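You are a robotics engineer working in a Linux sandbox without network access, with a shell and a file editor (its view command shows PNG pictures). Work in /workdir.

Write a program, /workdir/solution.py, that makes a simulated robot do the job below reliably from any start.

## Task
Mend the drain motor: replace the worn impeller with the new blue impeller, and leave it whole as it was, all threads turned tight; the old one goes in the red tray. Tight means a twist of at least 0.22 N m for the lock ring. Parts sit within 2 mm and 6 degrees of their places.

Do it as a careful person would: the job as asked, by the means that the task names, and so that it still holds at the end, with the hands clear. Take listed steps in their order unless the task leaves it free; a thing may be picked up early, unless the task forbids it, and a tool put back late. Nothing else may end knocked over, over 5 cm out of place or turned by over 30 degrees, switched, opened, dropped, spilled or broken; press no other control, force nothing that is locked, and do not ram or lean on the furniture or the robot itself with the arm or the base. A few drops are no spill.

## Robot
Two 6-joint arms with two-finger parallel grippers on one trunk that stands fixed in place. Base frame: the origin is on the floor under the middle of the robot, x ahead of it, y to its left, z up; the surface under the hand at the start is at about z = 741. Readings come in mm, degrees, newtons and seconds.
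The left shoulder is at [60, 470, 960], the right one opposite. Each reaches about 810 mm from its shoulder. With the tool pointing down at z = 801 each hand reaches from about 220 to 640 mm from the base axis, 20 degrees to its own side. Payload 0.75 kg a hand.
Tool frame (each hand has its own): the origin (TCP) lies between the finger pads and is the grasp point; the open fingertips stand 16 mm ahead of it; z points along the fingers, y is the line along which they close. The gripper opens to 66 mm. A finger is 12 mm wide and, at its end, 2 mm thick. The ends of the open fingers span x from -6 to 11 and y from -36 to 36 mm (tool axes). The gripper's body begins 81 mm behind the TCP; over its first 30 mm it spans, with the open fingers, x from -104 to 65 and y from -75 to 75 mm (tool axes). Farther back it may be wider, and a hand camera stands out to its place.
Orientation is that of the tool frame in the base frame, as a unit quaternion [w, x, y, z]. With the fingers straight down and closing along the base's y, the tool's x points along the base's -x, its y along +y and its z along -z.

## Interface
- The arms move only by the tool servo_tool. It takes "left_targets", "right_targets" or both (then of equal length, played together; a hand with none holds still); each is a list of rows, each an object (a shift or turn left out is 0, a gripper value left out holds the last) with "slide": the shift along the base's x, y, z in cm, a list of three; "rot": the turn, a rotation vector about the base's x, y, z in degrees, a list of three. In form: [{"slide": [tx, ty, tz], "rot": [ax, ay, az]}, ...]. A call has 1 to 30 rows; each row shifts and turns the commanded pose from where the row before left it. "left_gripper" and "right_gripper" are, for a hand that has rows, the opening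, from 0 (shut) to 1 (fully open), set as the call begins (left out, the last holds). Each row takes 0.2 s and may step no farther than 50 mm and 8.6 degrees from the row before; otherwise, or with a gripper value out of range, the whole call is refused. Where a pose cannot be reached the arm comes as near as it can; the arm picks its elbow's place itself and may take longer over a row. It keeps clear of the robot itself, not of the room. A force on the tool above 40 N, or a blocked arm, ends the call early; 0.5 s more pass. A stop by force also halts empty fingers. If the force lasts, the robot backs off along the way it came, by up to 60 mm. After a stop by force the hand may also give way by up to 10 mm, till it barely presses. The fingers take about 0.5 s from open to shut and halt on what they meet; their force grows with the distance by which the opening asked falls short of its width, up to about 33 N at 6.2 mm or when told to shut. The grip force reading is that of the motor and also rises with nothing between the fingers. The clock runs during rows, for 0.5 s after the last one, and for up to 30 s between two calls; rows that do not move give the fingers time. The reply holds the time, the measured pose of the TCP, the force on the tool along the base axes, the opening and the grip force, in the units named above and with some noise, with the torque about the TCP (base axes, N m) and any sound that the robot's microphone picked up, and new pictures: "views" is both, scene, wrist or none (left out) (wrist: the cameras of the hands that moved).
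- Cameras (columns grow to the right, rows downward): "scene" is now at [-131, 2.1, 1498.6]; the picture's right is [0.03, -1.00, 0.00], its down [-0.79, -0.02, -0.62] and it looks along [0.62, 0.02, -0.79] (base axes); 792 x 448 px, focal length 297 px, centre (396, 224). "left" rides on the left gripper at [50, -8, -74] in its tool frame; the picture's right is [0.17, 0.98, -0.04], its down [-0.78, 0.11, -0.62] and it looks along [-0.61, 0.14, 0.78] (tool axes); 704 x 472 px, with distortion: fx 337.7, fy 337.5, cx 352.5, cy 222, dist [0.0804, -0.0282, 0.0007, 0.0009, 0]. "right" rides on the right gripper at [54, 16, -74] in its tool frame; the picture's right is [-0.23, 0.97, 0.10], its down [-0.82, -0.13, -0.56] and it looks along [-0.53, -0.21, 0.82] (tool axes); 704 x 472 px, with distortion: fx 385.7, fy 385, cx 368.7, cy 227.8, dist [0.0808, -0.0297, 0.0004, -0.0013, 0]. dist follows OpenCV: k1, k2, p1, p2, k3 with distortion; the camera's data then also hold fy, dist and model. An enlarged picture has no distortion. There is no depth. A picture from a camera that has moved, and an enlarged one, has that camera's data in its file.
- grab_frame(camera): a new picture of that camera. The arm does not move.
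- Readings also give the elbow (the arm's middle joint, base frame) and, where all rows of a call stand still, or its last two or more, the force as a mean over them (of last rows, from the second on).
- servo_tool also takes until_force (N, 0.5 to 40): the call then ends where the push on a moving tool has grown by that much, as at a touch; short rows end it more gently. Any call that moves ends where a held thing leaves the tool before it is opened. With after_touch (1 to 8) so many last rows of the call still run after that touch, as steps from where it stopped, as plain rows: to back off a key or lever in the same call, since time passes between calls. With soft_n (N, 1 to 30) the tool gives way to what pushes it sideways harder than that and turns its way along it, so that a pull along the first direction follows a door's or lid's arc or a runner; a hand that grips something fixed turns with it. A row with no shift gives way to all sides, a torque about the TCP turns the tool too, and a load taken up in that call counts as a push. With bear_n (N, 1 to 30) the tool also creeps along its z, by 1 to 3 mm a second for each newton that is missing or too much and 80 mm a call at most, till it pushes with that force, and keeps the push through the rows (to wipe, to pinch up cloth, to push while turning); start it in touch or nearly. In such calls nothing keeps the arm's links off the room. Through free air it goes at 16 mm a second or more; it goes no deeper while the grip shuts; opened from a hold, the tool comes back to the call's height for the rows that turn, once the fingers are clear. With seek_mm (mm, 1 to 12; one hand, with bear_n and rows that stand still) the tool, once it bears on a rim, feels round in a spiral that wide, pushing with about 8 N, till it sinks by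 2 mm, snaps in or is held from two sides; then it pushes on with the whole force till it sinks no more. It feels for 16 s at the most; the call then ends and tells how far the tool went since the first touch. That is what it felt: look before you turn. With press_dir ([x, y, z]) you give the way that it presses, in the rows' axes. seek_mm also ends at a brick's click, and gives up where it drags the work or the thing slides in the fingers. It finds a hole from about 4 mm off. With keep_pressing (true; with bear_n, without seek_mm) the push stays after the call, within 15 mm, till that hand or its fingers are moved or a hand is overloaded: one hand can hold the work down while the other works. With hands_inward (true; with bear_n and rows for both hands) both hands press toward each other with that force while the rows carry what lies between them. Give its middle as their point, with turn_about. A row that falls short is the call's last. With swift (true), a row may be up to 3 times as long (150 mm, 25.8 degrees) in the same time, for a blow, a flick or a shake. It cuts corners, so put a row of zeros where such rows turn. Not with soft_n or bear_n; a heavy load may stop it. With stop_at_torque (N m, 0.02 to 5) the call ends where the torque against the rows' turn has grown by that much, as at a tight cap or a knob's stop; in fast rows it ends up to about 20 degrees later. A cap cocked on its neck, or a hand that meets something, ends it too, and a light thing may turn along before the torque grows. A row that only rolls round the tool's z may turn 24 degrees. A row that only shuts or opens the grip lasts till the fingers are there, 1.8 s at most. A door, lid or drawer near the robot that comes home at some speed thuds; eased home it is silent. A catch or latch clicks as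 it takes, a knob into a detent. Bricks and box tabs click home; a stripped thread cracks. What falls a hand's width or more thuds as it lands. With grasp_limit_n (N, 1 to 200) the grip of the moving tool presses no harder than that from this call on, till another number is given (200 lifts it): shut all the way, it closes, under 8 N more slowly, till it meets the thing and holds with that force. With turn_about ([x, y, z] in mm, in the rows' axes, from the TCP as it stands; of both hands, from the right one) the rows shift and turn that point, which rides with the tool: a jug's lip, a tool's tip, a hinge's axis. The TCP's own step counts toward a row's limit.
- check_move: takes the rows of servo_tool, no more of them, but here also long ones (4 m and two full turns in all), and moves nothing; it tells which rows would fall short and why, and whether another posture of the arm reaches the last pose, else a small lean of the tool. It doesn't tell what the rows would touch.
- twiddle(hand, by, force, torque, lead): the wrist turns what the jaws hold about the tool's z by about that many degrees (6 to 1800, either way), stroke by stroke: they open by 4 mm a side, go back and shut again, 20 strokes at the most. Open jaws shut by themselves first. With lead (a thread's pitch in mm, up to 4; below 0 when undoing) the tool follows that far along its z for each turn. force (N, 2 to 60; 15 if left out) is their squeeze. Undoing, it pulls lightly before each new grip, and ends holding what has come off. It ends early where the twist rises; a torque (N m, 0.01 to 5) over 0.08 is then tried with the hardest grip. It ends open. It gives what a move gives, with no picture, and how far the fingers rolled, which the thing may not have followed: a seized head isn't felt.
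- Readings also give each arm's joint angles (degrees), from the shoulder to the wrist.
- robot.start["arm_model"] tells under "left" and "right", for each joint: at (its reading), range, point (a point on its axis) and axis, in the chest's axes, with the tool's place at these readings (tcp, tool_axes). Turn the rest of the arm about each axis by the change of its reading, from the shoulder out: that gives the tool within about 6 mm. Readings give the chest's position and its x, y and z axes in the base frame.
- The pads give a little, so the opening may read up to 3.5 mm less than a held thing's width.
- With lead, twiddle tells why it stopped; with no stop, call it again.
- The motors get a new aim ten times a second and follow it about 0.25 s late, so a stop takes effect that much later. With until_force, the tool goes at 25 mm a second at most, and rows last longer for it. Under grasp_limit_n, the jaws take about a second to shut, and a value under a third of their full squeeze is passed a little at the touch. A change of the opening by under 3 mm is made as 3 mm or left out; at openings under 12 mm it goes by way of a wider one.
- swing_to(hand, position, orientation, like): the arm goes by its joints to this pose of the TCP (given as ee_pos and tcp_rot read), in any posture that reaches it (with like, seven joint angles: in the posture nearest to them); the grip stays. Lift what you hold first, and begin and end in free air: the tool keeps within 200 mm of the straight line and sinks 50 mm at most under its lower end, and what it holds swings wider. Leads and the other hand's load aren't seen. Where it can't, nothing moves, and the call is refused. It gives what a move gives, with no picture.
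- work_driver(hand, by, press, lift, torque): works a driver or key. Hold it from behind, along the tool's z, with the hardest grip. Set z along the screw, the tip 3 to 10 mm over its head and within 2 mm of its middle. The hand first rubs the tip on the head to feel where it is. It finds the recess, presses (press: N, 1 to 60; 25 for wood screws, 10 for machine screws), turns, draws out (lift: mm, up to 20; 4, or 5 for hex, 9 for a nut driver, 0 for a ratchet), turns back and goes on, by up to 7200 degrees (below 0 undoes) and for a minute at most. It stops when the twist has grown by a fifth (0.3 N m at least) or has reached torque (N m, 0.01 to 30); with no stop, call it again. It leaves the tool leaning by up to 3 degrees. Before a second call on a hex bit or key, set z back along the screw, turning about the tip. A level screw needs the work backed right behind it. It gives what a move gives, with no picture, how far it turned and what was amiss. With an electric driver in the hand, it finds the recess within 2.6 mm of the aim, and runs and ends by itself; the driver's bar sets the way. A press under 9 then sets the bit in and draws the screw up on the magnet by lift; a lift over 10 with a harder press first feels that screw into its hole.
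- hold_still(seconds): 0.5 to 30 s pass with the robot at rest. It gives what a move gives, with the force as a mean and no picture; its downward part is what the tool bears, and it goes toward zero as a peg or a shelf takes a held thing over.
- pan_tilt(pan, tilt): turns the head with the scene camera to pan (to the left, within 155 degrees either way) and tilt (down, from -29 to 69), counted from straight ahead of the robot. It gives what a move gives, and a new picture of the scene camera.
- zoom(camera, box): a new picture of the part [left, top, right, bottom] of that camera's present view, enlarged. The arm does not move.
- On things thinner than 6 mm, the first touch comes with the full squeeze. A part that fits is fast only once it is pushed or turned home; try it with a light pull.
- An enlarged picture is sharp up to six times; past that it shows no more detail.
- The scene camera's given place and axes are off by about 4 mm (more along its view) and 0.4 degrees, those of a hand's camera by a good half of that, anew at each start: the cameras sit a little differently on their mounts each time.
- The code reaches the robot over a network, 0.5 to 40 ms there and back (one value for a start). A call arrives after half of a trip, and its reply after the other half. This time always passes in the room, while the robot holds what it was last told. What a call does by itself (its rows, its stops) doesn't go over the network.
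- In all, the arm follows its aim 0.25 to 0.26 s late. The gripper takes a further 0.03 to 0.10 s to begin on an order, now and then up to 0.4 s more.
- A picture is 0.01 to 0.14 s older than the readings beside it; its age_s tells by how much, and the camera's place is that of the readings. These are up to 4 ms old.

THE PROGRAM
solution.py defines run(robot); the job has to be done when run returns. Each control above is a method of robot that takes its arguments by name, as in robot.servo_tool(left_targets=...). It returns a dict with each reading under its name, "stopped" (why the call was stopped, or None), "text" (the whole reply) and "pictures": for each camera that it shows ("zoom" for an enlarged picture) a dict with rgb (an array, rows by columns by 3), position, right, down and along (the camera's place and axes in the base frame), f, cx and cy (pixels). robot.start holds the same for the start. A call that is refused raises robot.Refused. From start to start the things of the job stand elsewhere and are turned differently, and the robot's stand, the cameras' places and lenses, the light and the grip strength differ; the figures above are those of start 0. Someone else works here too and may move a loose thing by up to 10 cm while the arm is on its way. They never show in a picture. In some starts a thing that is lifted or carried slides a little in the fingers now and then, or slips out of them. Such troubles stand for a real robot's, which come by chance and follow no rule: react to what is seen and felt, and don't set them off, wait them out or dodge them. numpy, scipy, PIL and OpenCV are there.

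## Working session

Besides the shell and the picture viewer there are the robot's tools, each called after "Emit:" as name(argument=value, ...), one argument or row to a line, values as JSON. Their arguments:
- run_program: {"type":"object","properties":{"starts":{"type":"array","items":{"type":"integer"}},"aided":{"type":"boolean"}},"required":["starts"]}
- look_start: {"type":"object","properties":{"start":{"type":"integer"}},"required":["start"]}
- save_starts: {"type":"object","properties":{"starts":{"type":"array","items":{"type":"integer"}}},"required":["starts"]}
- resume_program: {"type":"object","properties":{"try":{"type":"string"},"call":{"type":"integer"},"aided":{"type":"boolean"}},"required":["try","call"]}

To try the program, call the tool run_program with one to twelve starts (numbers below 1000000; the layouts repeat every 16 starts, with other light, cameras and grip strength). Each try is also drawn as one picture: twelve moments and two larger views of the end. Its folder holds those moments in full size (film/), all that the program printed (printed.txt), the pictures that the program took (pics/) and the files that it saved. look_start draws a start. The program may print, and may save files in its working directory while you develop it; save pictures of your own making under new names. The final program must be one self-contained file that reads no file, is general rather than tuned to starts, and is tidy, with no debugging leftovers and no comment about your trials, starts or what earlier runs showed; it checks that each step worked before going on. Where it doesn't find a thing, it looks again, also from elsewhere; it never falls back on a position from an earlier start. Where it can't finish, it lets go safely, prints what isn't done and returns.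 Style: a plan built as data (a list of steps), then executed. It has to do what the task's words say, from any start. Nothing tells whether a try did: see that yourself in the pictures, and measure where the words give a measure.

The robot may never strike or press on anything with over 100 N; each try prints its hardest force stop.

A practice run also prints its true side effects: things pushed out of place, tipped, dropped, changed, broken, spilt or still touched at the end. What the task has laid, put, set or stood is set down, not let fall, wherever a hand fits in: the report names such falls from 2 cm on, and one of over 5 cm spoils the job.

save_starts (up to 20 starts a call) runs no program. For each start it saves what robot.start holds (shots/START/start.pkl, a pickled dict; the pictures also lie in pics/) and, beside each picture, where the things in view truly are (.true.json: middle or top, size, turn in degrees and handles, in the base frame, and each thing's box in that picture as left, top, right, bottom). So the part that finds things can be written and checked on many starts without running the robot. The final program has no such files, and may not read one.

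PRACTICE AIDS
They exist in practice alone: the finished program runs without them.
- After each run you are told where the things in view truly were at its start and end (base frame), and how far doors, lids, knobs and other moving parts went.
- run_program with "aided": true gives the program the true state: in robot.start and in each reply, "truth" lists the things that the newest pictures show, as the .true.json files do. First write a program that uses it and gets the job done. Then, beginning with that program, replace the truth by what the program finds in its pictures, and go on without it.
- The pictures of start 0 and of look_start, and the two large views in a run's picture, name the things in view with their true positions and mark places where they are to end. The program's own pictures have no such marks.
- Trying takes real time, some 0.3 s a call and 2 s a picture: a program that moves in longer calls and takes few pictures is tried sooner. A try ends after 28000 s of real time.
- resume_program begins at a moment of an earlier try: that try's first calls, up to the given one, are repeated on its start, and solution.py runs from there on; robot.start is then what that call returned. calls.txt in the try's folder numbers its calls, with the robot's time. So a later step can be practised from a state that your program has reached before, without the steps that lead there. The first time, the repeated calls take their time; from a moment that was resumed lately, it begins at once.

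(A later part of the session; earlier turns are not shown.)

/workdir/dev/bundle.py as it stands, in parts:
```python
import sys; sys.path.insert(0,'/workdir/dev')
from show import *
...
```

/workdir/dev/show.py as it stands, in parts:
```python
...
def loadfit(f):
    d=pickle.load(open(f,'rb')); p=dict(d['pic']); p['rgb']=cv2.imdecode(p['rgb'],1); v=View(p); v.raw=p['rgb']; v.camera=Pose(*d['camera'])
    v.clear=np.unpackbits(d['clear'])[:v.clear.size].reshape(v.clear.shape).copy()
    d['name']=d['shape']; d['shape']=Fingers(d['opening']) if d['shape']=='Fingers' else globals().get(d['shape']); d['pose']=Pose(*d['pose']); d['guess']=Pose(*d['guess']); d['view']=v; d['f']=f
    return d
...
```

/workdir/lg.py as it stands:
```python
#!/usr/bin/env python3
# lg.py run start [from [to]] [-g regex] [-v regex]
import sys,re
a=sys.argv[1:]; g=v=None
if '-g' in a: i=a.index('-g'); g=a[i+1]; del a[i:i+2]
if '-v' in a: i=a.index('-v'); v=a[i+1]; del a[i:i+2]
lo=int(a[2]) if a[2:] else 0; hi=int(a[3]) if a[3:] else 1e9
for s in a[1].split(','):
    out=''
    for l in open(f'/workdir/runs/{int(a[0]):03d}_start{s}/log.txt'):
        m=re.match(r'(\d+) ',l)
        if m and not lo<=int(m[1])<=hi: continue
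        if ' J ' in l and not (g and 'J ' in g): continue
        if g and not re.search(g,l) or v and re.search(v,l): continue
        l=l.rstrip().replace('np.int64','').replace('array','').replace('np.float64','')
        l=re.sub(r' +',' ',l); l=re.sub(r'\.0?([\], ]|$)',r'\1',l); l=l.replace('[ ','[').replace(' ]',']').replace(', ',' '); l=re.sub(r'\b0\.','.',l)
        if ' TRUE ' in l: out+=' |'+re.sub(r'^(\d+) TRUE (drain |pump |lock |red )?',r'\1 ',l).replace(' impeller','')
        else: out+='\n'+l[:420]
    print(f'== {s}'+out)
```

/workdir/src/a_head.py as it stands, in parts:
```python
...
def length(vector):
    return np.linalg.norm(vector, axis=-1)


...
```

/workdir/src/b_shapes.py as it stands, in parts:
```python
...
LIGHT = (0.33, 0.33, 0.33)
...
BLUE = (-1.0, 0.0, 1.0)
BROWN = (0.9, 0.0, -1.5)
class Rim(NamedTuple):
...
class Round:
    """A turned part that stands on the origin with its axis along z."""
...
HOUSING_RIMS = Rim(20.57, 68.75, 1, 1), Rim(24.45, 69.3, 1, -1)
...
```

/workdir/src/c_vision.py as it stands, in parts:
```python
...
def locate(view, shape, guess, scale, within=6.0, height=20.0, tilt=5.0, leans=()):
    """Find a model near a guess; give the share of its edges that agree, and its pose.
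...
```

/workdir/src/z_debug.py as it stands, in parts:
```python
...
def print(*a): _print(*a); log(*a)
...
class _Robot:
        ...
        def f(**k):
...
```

```bash
cd /workdir && ./lg.py 032 1 100 260 -v 'trim|Fingers|stand_aside|rise' | sed 's/ F \[.*w / w /' | cut -c1-260
```

```text
== 1
100 move close_on l [384.4 44.3 850.8] err [1.8 -1.2 2.6] [-.2 -.4 -.1] w 65.6 q6 -150 |104 cover [386 39 845] -98 0 |104 ring [385 39 837] 31 0 |105 ring [386 39 837] 172 0
105 move turn_ring l [387.3 45.8 854.1] err [-.2 -.5 -.8] [0 -.1 -.4] w 53.6 q6 120 |106 ring [386 40 845] 172 0
106 move unscrew l [387.1 45.3 864.3] err [.1 .6 -2.9] [.3 .2 .1] w 53.6 q6 120 |107 ring [386 40 881] 173 0
107 move take_off l [388.1 44.6 900.5] err [-1.2 1.2 -3.4] [-0 0 .2] w 53.7 q6 120
108 fit 24 RING .55 [386.1 44.4 876.6] d [.3 .2 .5] tilt [.3 .1]
108 held [1.7 .2 20.5] [-.1 .1 0] |109 ring [386 40 893] 173 0 |111 ring [465 152 899] 67 0
111 move travel l [465.2 152.8 910.5] err [.1 2 4.8] [-.2 -.1 .2] w 53.6 q6 -0 |112 ring [465 150 802] 66 0
112 move travel l [465.2 152.8 813.7] err [1.1 .5 4.7] [-.3 -.3 .1] w 53.6 q6 -1 |113 ring [464 150 788] 66 0
113 move set_down l [466.3 153.4 802.4] err [-.9 -.5 2] [-0 0 -.2] w 53.6 q6 -1 |114 ring [464 150 785] 66 0
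114 move lower l [465.4 152.8 801.4] err [-.5 .3 -0] [0 0 0] w 53.6 q6 -1 |115 ring [464 150 781] 66 0
115 move lower l [465.4 152.8 798.4] err [-.4 .7 -1.2] [.2 .1 -0] w 53.6 q6 -1 |116 ring [464 150 778] 66 0
116 move lower l [465.4 152.8 795.4] err [-.2 .4 -1] [.2 .1 -0] w 53.6 q6 -1 |117 ring [464 150 775] 66 0
117 move lower l [465.4 152.8 792.4] err [-.5 -.1 -1.1] [.1 .2 -0] w 53.6 q6 -1 |118 ring [464 150 773] 66 0
118 move lower l [465.4 152.8 789.4] err [-.5 -.2 -.3] [.1 .2 -0] w 53.6 q6 -1 |119 ring [464 150 772] 66 0
119 move lower l [465.4 152.8 786.4] err [-.4 -.1 1.4] [-0 .1 -.1] w 53.6 q6 -1 |120 ring [464 149 772] 66 0
120 move lower l [465.4 152.8 783.4] err [-.3 -0 4.4] [-.1 -0 -0] w 53.6 q6 -1 |121 ring [463 150 772] 66 0 |122 ring [463 151 772] 66 0
123 move let_go l [463.9 153.6 820.2] err [-.5 .4 -0] [.4 .3 -.1] w 65.6 q6 -1
123 STEP lift off the pump cover and set it aside
126 move travel l [387 43.1 910.5] err [-2.1 .4 -1.1] [.6 .4 -.1] w 65.6 q6 -0
127 move travel l [387 43.1 894] err [-1.1 1.9 -1.2] [.2 .2 -.1] w 65.6 q6 -0
128 fit 25 COVERED_MOTOR .76 [386 43.9 765.5] d [-.9 .7 .4] tilt [-0 -0]
129 move close_on l [387.3 42.3 885.2] err [1 .5 1.1] [-.1 -.2 -.1] w 38.6 q6 -0
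130 move close_on l [387.3 42.3 865.2] err [.4 .5 .2] [0 -0 .1] w 38.6 q6 -0 |132 cover [385 40 876] -98 0
132 move take_off l [387.7 42.8 897] err [-1.3 .4 -1.6] [.1 .4 -.1] w 21.1 q6 -0
133 fit 26 COVER .56 [385.5 44.8 859.3] d [1 .4 .8] tilt [.2 .1]
133 held [1.6 .4 36.1] [-.2 -.1 0] |134 cover [384 41 890] -98 0 |135 cover [385 40 891] -98 0 |136 cover [397 219 894] -82 0
136 move travel l [393.1 220.7 910.5] err [3.4 .4 3.2] [-.4 -.3 .4] w 21.1 q6 -1
137 TEXT stopped in row 8 (left hand): the held thing left the tool; the commanded pose is now the measured one |137 cover [395 218 784] -83 0
137 Trouble in 'lift off the pump cover and set it aside': the left arm stopped in row 8 (left hand): the held thing left the tool; the commanded pose is now the measured one
148 move travel l [386 43.9 910.5] err [-.7 1.6 -6.2] [.8 .7 .2] w 25 q6 0
150 move travel l [386 43.9 910.5] err [-1.1 .9 -6] [.5 .6 .1] w 65.8 q6 -0
151 fit 27 COVERED_MOTOR .17 [383.7 47.5 765.2] d [-2.3 3.7 .1] tilt [-0 0]
151 fit 28 OPEN_MOTOR .60 [385.8 43.4 765.1] d [-.2 -.5 -.1] tilt [-0 0]
151 STEP lift off the pump cover and set it aside
158 move travel r [606 -120 870.2] err [1.4 -.5 -4.5] [.2 -.2 -0] w 66 q6 -0
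159 move travel r [606 -120 855.2] err [-.3 -1.6 -2.8] [-.1 .2 -0] w 66 q6 -0
160 fit 30 COVER .18 [638.1 -114.4 777.4] d [32.1 5.6 12.2] tilt [-16.1 -15.5]
165 move travel l [638 10 870.2] err [-1.3 1.3 -6.7] [.4 .5 -0] w 65.8 q6 1
166 move travel l [638 10 855.2] err [.9 .3 .3] [.1 -.1 .2] w 65.8 q6 2
167 fit 31 COVER .34 [662 50.2 778.5] d [24 40.2 13.4] tilt [21.7 13.4]
170 move travel l [356 90 910.5] err [-.4 -.1 2.8] [-0 -.2 0] w 65.8 q6 -0
171 move travel l [356 90 855.2] err [-1.2 -.1 4.2] [-.4 -.2 -.1] w 65.8 q6 -1
172 fit 32 COVER .27 [382.2 64.8 775.6] d [26.2 -25.2 10.4] tilt [34.1 19.7]
175 move travel l [385.8 43.4 923.5] err [.3 2 -1.2] [-0 -.1 .2] w 65.8 q6 0
176 move travel l [385.8 43.4 923.5] err [1.1 -.8 -1.1] [-.1 -.1 .1] w 65.8 q6 0
177 fit 33 COVER .24 [386.1 44.3 822] d [.3 .9 -11.4] tilt [4 2.8]
177 Trouble in 'lift off the pump cover and set it aside': the pump cover is nowhere to be seen
187 move travel l [385.8 43.4 910.5] err [-.3 .6 -4.7] [.1 .1 -.2] w 65.8 q6 -0
188 move travel l [385.8 43.4 910.5] err [-.1 -.3 -2] [0 .1 -.3] w 65.8 q6 -0
189 fit 34 COVERED_MOTOR .12 [383.8 47.1 765.2] d [-2 3.7 0] tilt [-0 -0]
189 fit 35 OPEN_MOTOR .59 [385.7 43.6 765] d [-.2 .2 -.1] tilt [-0 0]
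189 STEP lift off the pump cover and set it aside
196 move travel r [606 -122 870.2] err [-3 .3 -2.6] [-.3 .6 0] w 66 q6 0
197 move travel r [606 -122 855.2] err [-2 1.3 .6] [-0 .2 .1] w 66 q6 -0
198 fit 37 COVER .23 [612.1 -123.5 778.5] d [6.1 -1.5 13.3] tilt [11.5 39.2]
203 move travel l [356 90 910.5] err [1.4 -1.8 -1.3] [0 .2 -.2] w 65.8 q6 -1
204 move travel l [356 90 855.2] err [1 -.5 .2] [.1 .1 -.2] w 65.8 q6 -1
205 fit 38 COVER .23 [381.4 76.6 793.6] d [25.4 -13.4 28.4] tilt [28.4 4.6]
208 move travel l [638 10 910.5] err [.9 3.2 -0] [-.9 -1.4 0] w 65.8 q6 1
209 move travel l [638 10 855.2] err [-.2 .9 -.4] [-.5 .3 .4] w 65.8 q6 1
210 fit 39 COVER .39 [653.8 53.1 782] d [15.8 43.1 16.8] tilt [21.4 13.2]
211 move travel l [656.2 44.4 842.9] err [-.5 .5 -3.8] [.4 .5 -.1] w 65.8 q6 -1
212 fit 40 COVER .25 [663.8 48.8 775.9] d [10 -4.3 -6.1] tilt [14.6 5.3]
215 move travel l [385.7 43.6 923.5] err [-2.1 1 -2.3] [.3 .1 -.3] w 65.8 q6 -0
216 move travel l [385.7 43.6 923.5] err [.3 -1.6 2.9] [-.3 -.5 .2] w 65.8 q6 0
217 fit 41 COVER .26 [383.5 75.9 826.8] d [-2.1 32.4 -6.6] tilt [21.8 -8.4]
217 Trouble in 'lift off the pump cover and set it aside': the pump cover is nowhere to be seen
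227 move travel l [385.7 43.6 910.5] err [.1 -1 -2.4] [-0 -.1 .3] w 65.8 q6 0
228 move travel l [385.7 43.6 910.5] err [.2 -1.4 -.7] [-0 -.1 .2] w 65.8 q6 0
229 fit 42 COVERED_MOTOR .17 [386.8 59.9 764.9] d [1.2 16.3 -.2] tilt [0 0]
229 fit 43 OPEN_MOTOR .48 [385.6 43.6 764.7] d [-.1 -0 -.5] tilt [-0 0]
229 STEP lift off the pump cover and set it aside
231 move travel l [653.8 53.1 910.5] err [2.8 3.7 -0] [-1.1 -1.4 .3] w 65.8 q6 1
232 move travel l [653.8 53.1 872] err [.6 1.5 -.8] [-0 .1 .4] w 65.8 q6 1
233 fit 44 COVER .64 [670.2 17.3 766.6] d [16.3 -35.8 -15.4] tilt [19.6 17.2]
235 move travel l [673.5 11.3 870.2] err [-0 .3 -2] [.5 -.3 -0] w 65.8 q6 -2 |236 motor leaflet [755 35 886] -100 0
236 move travel l [673.5 11.3 825.4] err [3.2 -4.9 28.7] [-.7 -2.9 -.7] w 65.6 q6 -5
237 fit 45 COVER .53 [670.9 28.7 772.3] d [.7 11.4 5.7] tilt [18.2 4.5]
238 move close_on l [667.9 22.3 826.2] err [-5.1 -3.2 -11.8] [.8 1 -.1] w 38.8 q6 10 |239 motor leaflet [756 35 886] -100 0 |243 motor leaflet [757 35 886] -100 0 |245 motor leaflet [759 34 886] -99 0
245 move close_on l [667.9 22.3 806.2] err [-0 -3.5 10.2] [-.8 -.7 -.2] w 38.8 q6 13 |247 motor leaflet [760 34 886] -99 0
250 Trouble in 'lift off the pump cover and set it aside': the fingers missed the pump cover
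```

```bash
cd /workdir && ./lg.py 032 3,5,6,7,8,9,10 -g 'PECK|HOME|SEATED|Trouble' | cut -c1-110 | tr '\n' ';' | sed 's/==/\n==/g'
```

```text
== 3;234 PECK (0 0) [.8 .4 -7.5];236 HOME [-.3 .7 -.5];241 SEATED [.3 .1 -.4] 1.2;276 PECK (0 0) [.5 -.5 -6];278 HOME [.1 -.2 0];283 SEATED [.2 0 -.1] .2;317 PECK (0 0) [-.3 .6 -6];319 HOME [-.5 .6 .6];324 SEATED [.3 .8 .8] .2;
== 5;247 PECK (0 0) [1.5 -.2 -4.7];249 HOME [.7 -.1 -.4];254 SEATED [.1 .1 .8] 1.2;285 Trouble in 'put the pump cover back': the pump cover is nowhere to be seen;333 PECK (0 0) [.5 -0 -5.5];335 HOME [-.1 .1 .5];340 SEATED [.1 -.1 .8] .2;383 PECK (0 0) [1.2 1.7 -5];385 HOME [1.4 .9 1.5];390 SEATED [-.2 -.3 2.4] .3;
== 6;231 PECK (0 0) [.3 .6 -6.7];233 HOME [-.8 .7 -0];238 SEATED [.2 .2 -.3] 1.2;256 Trouble in 'put the pump cover back': the motor is not seen where it should be;294 Trouble in 'put the pump cover back': the motor is not seen where it should be;349 PECK (0 0) [2.2 .7 7.9];356 PECK (0 0) [1.7 -.1 -.1];360 PECK (0 0) [.9 0 -.7];371 PECK (0 0) [.6 .2 -.7];378 PECK (.9 0) [1.2 .3 -.4];387 PECK (-.9 0) [-1.5 .5 -5.9];389 HOME [-.6 .7 .4];394 SEATED [-0 .1 -.1] .1;424 PECK (0 0) [-1.1 .3 -5.7];426 HOME [-1 .6 .9];431 SEATED [-.9 .6 .8] .3;
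== 7;97 Trouble in 'unscrew the lock ring and set it aside': the left arm stopped in row 9 (left hand): the held th;247 PECK (0 0) [2.3 .2 -4];249 HOME [3 .2 9.8];254 SEATED [-0 .3 10.7] 6.1;271 Trouble in 'put the pump cover back': the motor is not seen where it should be;311 Trouble in 'put the pump cover back': the motor is not seen where it should be;352 Trouble in 'put the pump cover back': the motor is not seen where it should be;393 Trouble in 'put the pump cover back': the motor is not seen where it should be;439 PECK (0 0) [2 .2 1.1];446 PECK (0 0) [1.4 0 -.6];455 PECK (0 0) [.8 .2 -1];458 Trouble in 'put the pump cover back': the motor is not seen where it should be;
== 8;159 Trouble in 'lay the worn impeller in the red tray': the left arm stopped in row 8 (left hand): the held th;260 PECK (0 0) [.6 .2 -3];262 HOME [2 .6 8.3];267 SEATED [.2 .2 12.1] 3.7;294 PECK (0 0) [1.8 .5 -.9];300 PECK (0 0) [1.2 .3 -1];305 PECK (0 0) [1.1 0 -1.1];316 PECK (0 0) [.1 -.1 .4];330 PECK (.9 0) [.4 -.4 .8];339 PECK (-.9 0) [-0 -.4 .1];348 PECK (0 0) [-.7 -.1 -.2];362 PECK (0 .9) [-.9 -.3 -.9];376 PECK (0 -.9) [.3 -.9 3.6];376 Trouble in 'put the pump cover back': the pump cover does not go on;425 PECK (0 0) [.4 .3 -5.3];427 HOME [.5 .2 .2];432 SEATED [.1 .2 .7] .4;474 PECK (0 0) [1.2 .8 -4.8];476 HOME [1.2 .2 1.2];481 SEATED [-.3 .4 1.4] .3;
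== 9;127 Trouble in 'lay the worn impeller in the red tray': the motor is not seen where it should be;184 Trouble in 'push the blue impeller onto the shaft': the blue impeller is not seen where it should be;237 PECK (0 0) [1.9 .5 -6.8];239 HOME [.5 .5 1.2];244 SEATED [0 .2 2.6] 1.8;261 Trouble in 'put the pump cover back': the motor is not seen where it should be;309 PECK (0 0) [-1 .2 -5.7];311 HOME [-.4 .5 .2];316 SEATED [-0 .1 .1] .2;349 PECK (0 0) [-.5 0 -5.4];351 HOME [0 .3 -.9];356 SEATED [.6 -.5 .1] .1;
== 10;262 PECK (0 0) [1.7 .1 -4.4];264 HOME [.6 -.2 -1.7];269 SEATED [.2 0 -.7] .9;296 PECK (0 0) [-.4 -.2 -5.1];298 HOME [.6 .3 -.3];303 SEATED [-0 -0 -.1] 0;336 PECK (0 0) [.3 -.7 -6.2];338 HOME [.3 -1.1 .2];343 SEATED [-.5 -.3 1.1] .3;
```

```bash
cd /workdir && ./lg.py 032 7 228 256 -v 'Fingers|stand_aside|rise' | sed 's/ T .* w / w /' | cut -c1-230; ./lg.py 032 8 252 264 -v 'Fingers|stand_aside|rise' | sed 's/ T .* w / w /' | cut -c1-230;  ./lg.py 032 8 283 376 -g 'TRUE blue|TRUE drain|PECK|fit' | cut -c1-230
```

```text
== 7
230 trim 3 [.6 -1.8 19.5] [1 -.2 19.2]
231 move close_on l [454.1 213.4 786.4] err [-.6 -.7 .7] [-.1 -.1 .3] F [-2.2 .1 2.1] w 28.1 q6 -0
232 trim 1 [-.6 -.7 .7] [.6 -.2 .8] |233 blue [452 216 770] -14 0 |234 blue [452 216 787] -15 0
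234 move pick l [454.3 213.4 807.1] err [.2 -.1 -3.4] [.1 0 -.2] F [-.2 .6 -3.8] w 11.2 q6 -1
235 fit 37 NEW_IMPELLER .77 [452.8 214.8 770.2] d [-.1 .5 .4] tilt [-.6 -1]
235 held [2.3 .1 33.5] [.2 -1 0] |236 blue [451 216 879] -15 0 |237 blue [452 215 879] -15 0 |238 blue [421 66 880] -30 1
238 move travel l [424.6 61.7 897.7] err [0 1.2 -1.2] [-0 -.1 0] F [-6.2 7.3 -.9] w 11.2 q6 -2 |239 blue [423 63 850] -30 1
239 move travel l [424.6 61.7 865.7] err [1.4 -1.8 .9] [-.3 -.2 .6] F [1.3 .2 2.4] w 11.2 q6 -1
240 fit 38 NEW_IMPELLER .74 [424.2 62.2 832.5] d [-.1 .2 -.6] tilt [.1 .3]
240 held [2.5 .2 34.1] [.3 -.4 0]
240 fit 39 BARE_MOTOR .71 [404.2 82.6 752.1] d [-3.9 2.2 -.4] tilt [-0 0] |241 blue [406 84 847] -30 1
241 move engage l [405.8 80.2 864] err [3.1 .7 -.4] [.2 -.4 -.1] F [7.1 -7.5 -1.1] w 11.2 q6 -1 |242 blue [403 83 845] -30 1
242 move engage l [405.8 80.2 860.8] err [.1 -0 .7] [-.3 0 .3] F [3.9 -4.2 -2.4] w 11.2 q6 -1
242 trim 0 [.1 -.2 5.7] [.1 -.2 5.7] |243 blue [403 83 843] -30 0
243 move lower l [405.9 80.2 858.5] err [.3 -.6 .7] [-.2 -.2 0] F [.7 -.7 1.8] w 11.2 q6 -1 |244 blue [403 83 839] -30 0
244 move lower l [405.9 80.2 855.5] err [.4 -.7 .2] [-.3 -.2 0] F [.4 -1.1 2.4] w 11.2 q6 -1 |245 blue [403 84 837] -30 0
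245 move lower l [405.9 80.2 852.5] err [-.2 .4 .7] [-.1 -.1 -.3] F [1.7 -1.9 3] w 11.2 q6 -1 |246 blue [403 83 837] -30 0
246 move lower l [405.9 80.2 849.5] err [.3 -.3 3.5] [-.3 -.3 .1] F [-6.2 6.9 3.9] w 11.2 q6 -1 |247 blue [404 82 836] -29 4
247 move lower l [405.9 80.2 846.5] err [1.3 -1.2 5.3] [-.4 -.4 -.2] F [-6.3 7.9 6.8] w 11.2 q6 -1
247 PECK (0 0) [2.3 .2 -4] |248 blue [404 82 831] -28 8
248 move fit l [405.8 80.2 836.9] err [1.7 -1.9 10.4] [-.6 -.9 -0] F [.9 .5 14.3] w 11.2 q6 -1
249 move fit l [407.5 78.3 847.3] err [-.1 .2 -.5] [-.1 -.1 0] F [0 -.1 17.4] w 11.2 q6 -1
249 HOME [3 .2 9.8]
252 move let_go l [407.4 78.7 878.7] err [-.3 .4 .2] [.1 -.1 -.1] F [1 .6 -3.6] w 28.1 q6 -1
254 fit 40 OPEN_MOTOR .63 [403.9 82.7 752.2] d [-.3 .1 -.3] tilt [0 0]
254 fit 41 NEW_IMPELLER .55 [403.9 83 813.5] d [-0 .3 10.7] tilt [5.1 3.4]
254 SEATED [-0 .3 10.7] 6.1
254 STEP put the pump cover back
== 8 |252 blue [385 169 844] 13 2
252 move engage l [383.3 163.7 857.9] err [.2 -.6 -.1] [.1 .2 0] F [7.2 -5 -1.4] w 10.8 q6 2 |253 blue [383 170 839] 13 2
253 move engage l [383.3 163.7 854.9] err [-1.6 1.3 -1.9] [0 .2 0] F [6.2 -5.1 -2] w 10.8 q6 2 |254 blue [385 170 839] 13 2 |256 blue [385 169 839] 13 2
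256 trim 3 [-1.7 1.4 3.1] [0 0 3.3] |257 blue [384 169 838] 13 2
257 move lower l [383.2 163.9 850.3] err [-0 -0 1.7] [-.1 -.1 -0] F [2.6 -.5 3] w 10.8 q6 2 |258 blue [384 169 836] 13 2
258 move lower l [383.2 163.9 847.3] err [-.1 .2 2] [0 0 0] F [-.2 0 2] w 10.8 q6 2 |259 blue [384 169 834] 13 2
259 move lower l [383.2 163.9 844.3] err [.1 -0 3.2] [-.2 -.2 0] F [1.2 .1 3.6] w 10.8 q6 2 |260 blue [385 169 833] 13 2
260 move lower l [383.2 163.9 841.3] err [.4 -.1 5.7] [-.3 -.3 -0] F [.3 -.1 7.4] w 10.8 q6 2
260 PECK (0 0) [.6 .2 -3] |261 blue [385 169 827] 14 7
261 move fit l [383.3 163.7 831.7] err [1.4 -.6 8.6] [-.5 -.6 0] F [-2.9 4.6 8.7] w 10.8 q6 2
262 move fit l [384.7 163.1 840.4] err [.1 -0 -.3] [-.1 0 -0] F [2.3 -2 14.8] w 10.8 q6 2
262 HOME [2 .6 8.3] |263 motor [384 170 787] -49 0
== 8
286 fit 46 COVER .43 [400 150.7 860.8] d [0 0 -0] tilt [.3 -0]
286 fit 47 OPEN_MOTOR .48 [382.2 166 750.6] d [.5 -.6 -.4] tilt [-0 0] |288 blue [385 169 827] 14 5 |291 blue [384 170 827] 15 1 |292 blue [385 170 826] 15 1 |293 blue [384 170 823] 15 1 |294 blue [385 170 823] 14 2
294 PECK (0 0) [1.8 .5 -.9]
300 PECK (0 0) [1.2 .3 -1]
305 PECK (0 0) [1.1 0 -1.1]
308 fit 48 COVER .45 [399.5 150 866.8] d [-1 -.3 5.2] tilt [-2.3 -1.9]
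308 fit 49 OPEN_MOTOR .45 [382.3 166.2 750.8] d [.1 .2 -.2] tilt [-0 0] |314 blue [385 169 822] 14 3 |315 blue [385 169 820] 14 3
316 PECK (0 0) [.1 -.1 .4] |317 blue [385 170 820] 14 3 |327 blue [385 169 820] 14 2
330 PECK (.9 0) [.4 -.4 .8] |339 blue [385 169 819] 14 2
339 PECK (-.9 0) [-0 -.4 .1]
342 fit 50 COVER .36 [401.3 150.9 860.6] d [.2 .2 .2] tilt [-.4 -1.2]
342 fit 51 OPEN_MOTOR .39 [382.2 166.1 750.8] d [-.1 -.2 -.1] tilt [-0 0]
348 PECK (0 0) [-.7 -.1 -.2] |359 motor [385 170 787] -49 0 |362 blue [384 169 819] 14 1
362 PECK (0 .9) [-.9 -.3 -.9]
376 PECK (0 -.9) [.3 -.9 3.6]
```

```bash
cd /workdir && python3 dev/show.py runs/032_start6/fits/{256,294}_*OPEN*.pkl runs/032_start7/fits/271_*OPEN*.pkl runs/032_start9/fits/{127,261}_*OPEN*.pkl runs/032_start9/fits/184_*NEW*.pkl runs/032_start7/fits/254_*NEW*.pkl runs/032_start9/fits/244_*NEW*.pkl
```

```text
(no output)
```

View /workdir/pics/m.png

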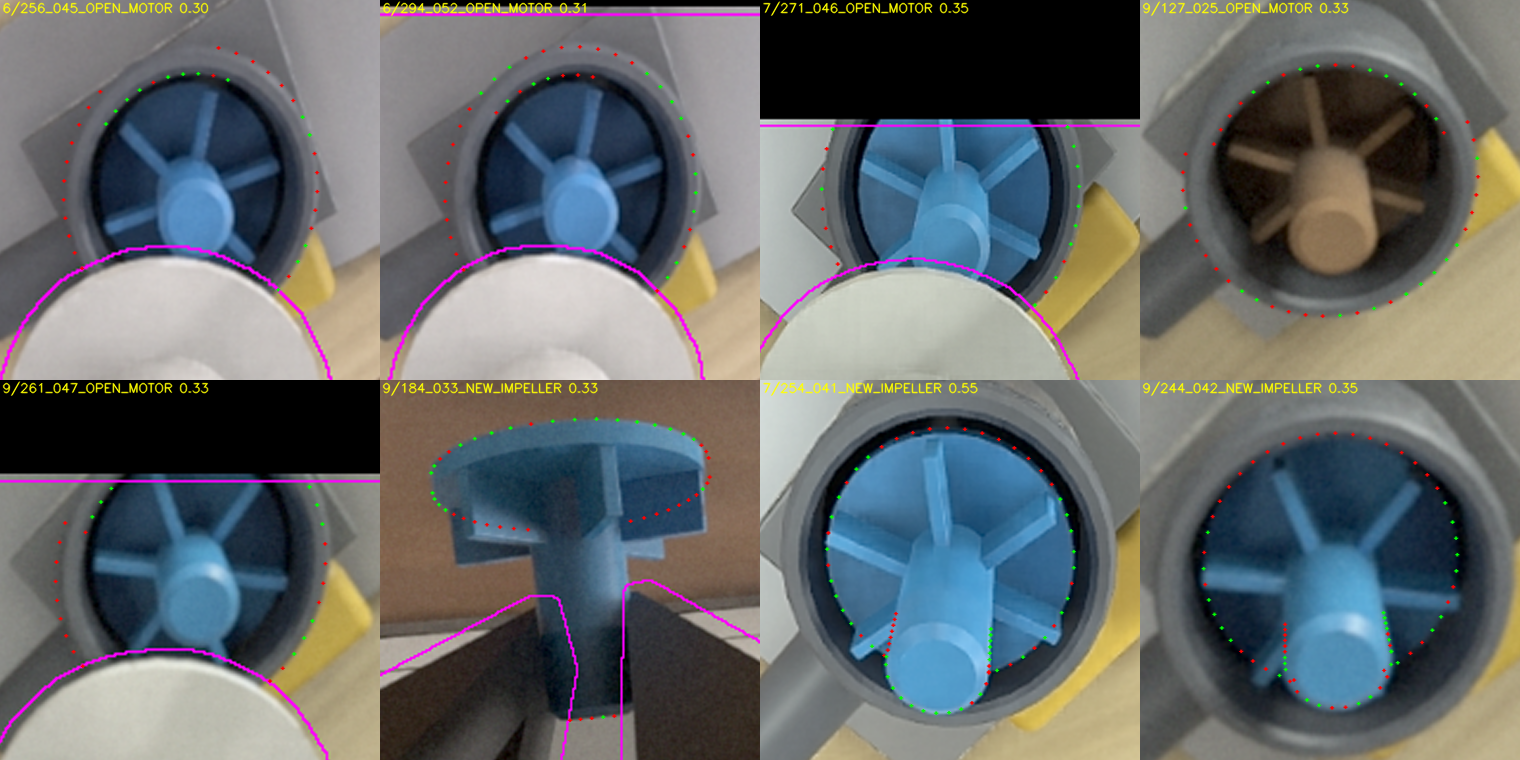

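```bash
cd /workdir && ./lg.py 032 5 254 312 -g 'TRUE pump|fit|Trouble' | cut -c1-200; ./lg.py 032 7 92 99 -g 'TRUE lock|move|TEXT' | sed 's/ F \[.*w / w /' | cut -c1-200; ./lg.py 032 8 154 190 -g 'TRUE worn|fit|TEXT' | cut -c1-200; ./lg.py 032 9 -g 'CAL|TRUE (worn|drain motor \[)' | cut -c1-200; ./lg.py 032 9 236 244 | cut -c1-200
```

```text
== 5
254 fit 38 OPEN_MOTOR .69 [430.1 116.7 746.6] d [.2 -.1 .5] tilt [-0 -0]
254 fit 39 NEW_IMPELLER .48 [430.2 116.8 799.3] d [.1 .1 .8] tilt [-.7 -.9] |258 cover [571 172 767] -125 0 |259 cover [577 166 767] -124 0
259 fit 40 COVER .18 [508.8 191.9 783.7] d [-4.9 -35.4 37.3] tilt [-5.7 23.6] |260 cover [577 165 767] -124 0
268 fit 41 Fingers .87 [672.7 -46.2 836] d [1.3 1.8 .5] tilt [-72.6 105.4]
268 fit 42 COVER .29 [684.8 -18.9 783.9] d [12.8 27.1 37.7] tilt [-16.5 16.4]
275 fit 43 COVER .08 [750.1 336.8 758.8] d [36.1 -1.2 12.7] tilt [-23.6 3.9]
280 fit 44 COVER .30 [695.8 112.6 762.3] d [17.8 24.6 16.2] tilt [-6.6 21.9]
285 fit 45 COVER .23 [428.5 117.6 806] d [-1.6 .8 -11.2] tilt [3.2 12.4]
285 Trouble in 'put the pump cover back': the pump cover is nowhere to be seen
297 fit 46 COVERED_MOTOR .21 [425.5 117.2 746.2] d [-4.5 .5 0] tilt [0 0]
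297 fit 47 OPEN_MOTOR .69 [429.7 116.9 746.3] d [-.3 .2 .2] tilt [-0 -0]
301 fit 48 COVER .21 [534.4 196.1 779.3] d [20.6 -31.3 33] tilt [1.4 -2.9]
310 fit 49 COVER .79 [576.1 165.7 746.3] d [.1 -10.3 .2] tilt [-.1 .1]
312 fit 50 COVER .69 [576.5 165.7 746.7] d [.3 0 .4] tilt [-.1 -0]
== 7 |92 ring [406 83 872] -164 1
92 move take_off l [408.1 81.7 885.9] err [-.9 1.9 -3.2] [.1 -.1 .1] w 54.1 q6 138 |94 ring [406 83 886] -164 1
94 move rise l [407.2 83.6 897.7] err [-.4 .4 -1.2] [0 -0 .1] w 54.1 q6 138 |95 ring [406 84 886] -164 0 |96 ring [427 214 890] 70 1
96 move travel l [427 213.3 897.7] err [1.7 -.2 3.7] [-.4 -.4 -.1] w 54.1 q6 -1
97 TEXT stopped in row 9 (left hand): the held thing left the tool; the commanded pose is now the measured one |97 ring [427 213 762] 70 0
== 8
159 TEXT stopped in row 8 (left hand): the held thing left the tool; the commanded pose is now the measured one |159 worn [389 169 823] -45 4
172 fit 28 COVERED_MOTOR .08 [391.9 164.4 750.9] d [-.3 1 0] tilt [-0 -0]
172 fit 29 OPEN_MOTOR .62 [386.2 164.9 751.2] d [-6 1.5 .3] tilt [-0 -0]
174 fit 30 OPEN_MOTOR .35 [386.7 165.2 751.1] d [.4 .3 .2] tilt [0 -0] |176 worn [388 168 823] -45 1 |178 worn [388 168 822] -42 0 |179 worn [388 168 848] -42 1 |181 worn [387 169 878] -42 0 |183 worn
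== 9 |1 motor [325 179 796] -81 0 [115 87 69] |10 worn [325 179 827] -81 0 [36 36 33]
22 CAL [327 183.1 760.8] .9635 lean [-.7 -1.6 -.9] mount [-1.3 0 -.7] worst .8 |62 worn [325 179 828] -81 0 |63 worn [325 179 827] -81 0 |65 motor [323 183 797] -82 1 |65 worn [324 183 829] -82 1 |66 
== 9 |236 blue [323 182 842] 49 5
236 move lower l [325.5 185 856.4] err [1.7 -1 2.1] [-.2 -.4 -.1] F [-1.1 1.3 8.3] T .16 .14 .01 w 11.6 q6 1 |237 blue [323 182 840] 49 5
237 move lower l [325.5 185 853.4] err [1.7 -.9 3.2] [-.1 -.3 -.1] F [-1.2 2.4 9.1] T .17 .12 -.12 w 11.6 q6 1
237 PECK (0 0) [1.9 .5 -6.8] |238 blue [323 182 836] 49 6
238 move fit l [325.8 184.9 844.5] err [1.5 -.8 8.1] [-.3 -.2 0] F [-5.8 8.2 18.7] T -.02 .03 -.01 w 11.6 q6 1 |239 blue [322 183 830] 51 3
239 move fit l [327.3 184.1 852.6] err [-.7 .6 -6.9] [.5 .5 0] F [-.5 1 7.6] T -.03 .01 -.03 w 11.6 q6 1
239 HOME [.5 .5 1.2]
242 move let_go l [326.4 184.8 877.5] err [.7 -1 -1.6] [.4 .3 -0] F [.7 -.5 -2.3] T -.09 -.01 .03 w 28.5 q6 1
244 fit 41 OPEN_MOTOR .44 [323.8 187.2 760.8] d [-0 .1 0] tilt [-0 -0]
244 fit 42 NEW_IMPELLER .35 [323.8 187.5 813.5] d [0 .2 2.6] tilt [1.2 1.3]
244 SEATED [0 .2 2.6] 1.8
244 STEP put the pump cover back
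```

```bash
cd /workdir && cat > /tmp/t.py <<'E'
import sys; sys.path.insert(0,'/workdir/dev')
from show import *
from multiprocessing import Pool
A=Round(LIGHT,HOUSING_RIMS+(Rim(18.5,54,-1,-1),Rim(6.45,84.9,-1,-1)),((6,52,84),),(6.5,72,84))
B=Round(LIGHT,HOUSING_RIMS+(Rim(6.45,84.9,-1,-1),),((6,52,84),),(6.5,72,84))
def imp(t): return Round(t,(Rim(18.5,54,-1,-1),Rim(6.45,84.9,-1,-1)),((6,52,84),),(6.5,72,84))
def one(f):
    d=loadfit(f); T=d['truth']; m=np.array(T['drain motor'][0])
    blue=length(np.array(T['blue impeller'][0])-m)<40; worn='worn impeller' in T and length(np.array(T['worn impeller'][0])-m)<40
    o=[f.split('_start')[-1].replace('fits/','')[:6],'B' if blue else 'W' if worn else '-','%.2f'%d['q']]
    for sh in (A,B,imp(BLUE if blue else BROWN)):
        q,p=locate(d['view'],sh,d['guess'],d['scale'],*d['a'],**d['k']); o.append('| %.2f %.1f %.1f'%(q,*(p.at-d['pose'].at)[:2]))
    return ' '.join(o).replace('0.','.')
print('\n'.join(Pool(8).map(one,sorted(glob.glob('runs/032_start[5679]/fits/*OPEN*')))))
E
python3 /tmp/t.py; nproc
```

```text
5/152_ W .70 | .60 .0 .0 | .78 .0 .0 | .31 .7 .4
5/254_ B .69 | .60 .1 .0 | .67 .0 .0 | .57 -.2 .4
5/297_ B .69 | .67 -.0 .0 | .67 -.0 .1 | .62 -.2 .3
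5/326_ B .43 | .64 -.5 .9 | .66 -.6 1.0 | .57 -.5 1.0
6/146_ W .54 | .37 -1.5 -1.6 | .46 -2.0 -1.8 | .24 -.3 2.9
6/238_ B .46 | .51 -.2 .3 | .56 -.2 .3 | .52 -.4 .6
6/256_ B .30 | .46 .1 .3 | .42 .0 .2 | .54 -.1 .4
6/277_ B .42 | .49 .1 .0 | .55 .0 .1 | .46 .3 .0
6/294_ B .31 | .43 .0 1.3 | .47 .0 1.2 | .57 -.1 1.4
6/317_ B .49 | .52 .1 .1 | .55 .1 .1 | .47 .2 .3
6/334_ B .37 | .41 -.4 1.3 | .48 -.4 1.4 | .57 -.5 1.3
6/363_ B .36 | .48 -.4 .9 | .40 -.4 .9 | .53 -.3 .9
7/169_ W .73 | .62 -.0 .1 | .75 -.0 .0 | .35 .0 -.6
7/254_ - .63 | .43 -.0 .0 | .55 .0 -.1 | .21 -1.2 -7.5
7/271_ - .35 | .43 -.3 -.1 | .48 -.6 .4 | .28 -8.5 -8.5
7/294_ - .67 | .49 .0 -.0 | .63 .0 -.1 | .27 -9.8 -7.7
7/311_ - .30 | .45 -.6 .0 | .51 -.6 .2 | .28 -7.8 -9.6
7/335_ - .68 | .43 .0 -.1 | .60 .0 -.1 | .29 -9.6 -8.1
7/352_ - .28 | .34 -2.1 2.7 | .48 -2.3 3.2 | .30 -1.2 -5.8
7/376_ - .70 | .44 .0 -.0 | .58 -.0 -.0 | .28 -9.1 -8.8
7/393_ - .28 | .41 -.4 .1 | .46 -.4 .1 | .24 -4.3 -11.0
7/415_ - .62 | .43 -.0 -.1 | .59 -.0 -.1 | .26 -1.9 -6.8
7/432_ - .40 | .46 -.3 -.2 | .47 -.3 -.2 | .26 -7.3 -1.1
7/458_ B .30 | .30 -.7 1.3 | .39 -1.1 1.3 | .31 1.6 -.1
7/479_ B .65 | .40 .0 .0 | .49 .0 .0 | .25 2.8 -1.1
9/127_ W .33 | .39 .5 -.2 | .44 -.0 .0 | .15 1.0 .5
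9/140_ W .45 | .38 .1 .1 | .47 .1 .1 | .15 .6 -1.1
9/142_ W .42 | .36 -.1 .1 | .47 -.1 .1 | .22 .3 -.9
9/212_ - .42 | .21 -.0 .0 | .26 .0 -.0 | .12 .4 -1.6
9/244_ B .44 | .35 .1 -.0 | .43 -.0 -.0 | .30 1.7 -.7
9/261_ B .33 | .28 -.1 .4 | .39 -.1 .4 | .29 .3 .8
9/284_ B .52 | .40 .0 -.0 | .46 -.0 -.0 | .34 1.4 -.5
9/301_ B .37 | .28 -.2 .5 | .43 -.1 .2 | .31 .2 .8
2
```

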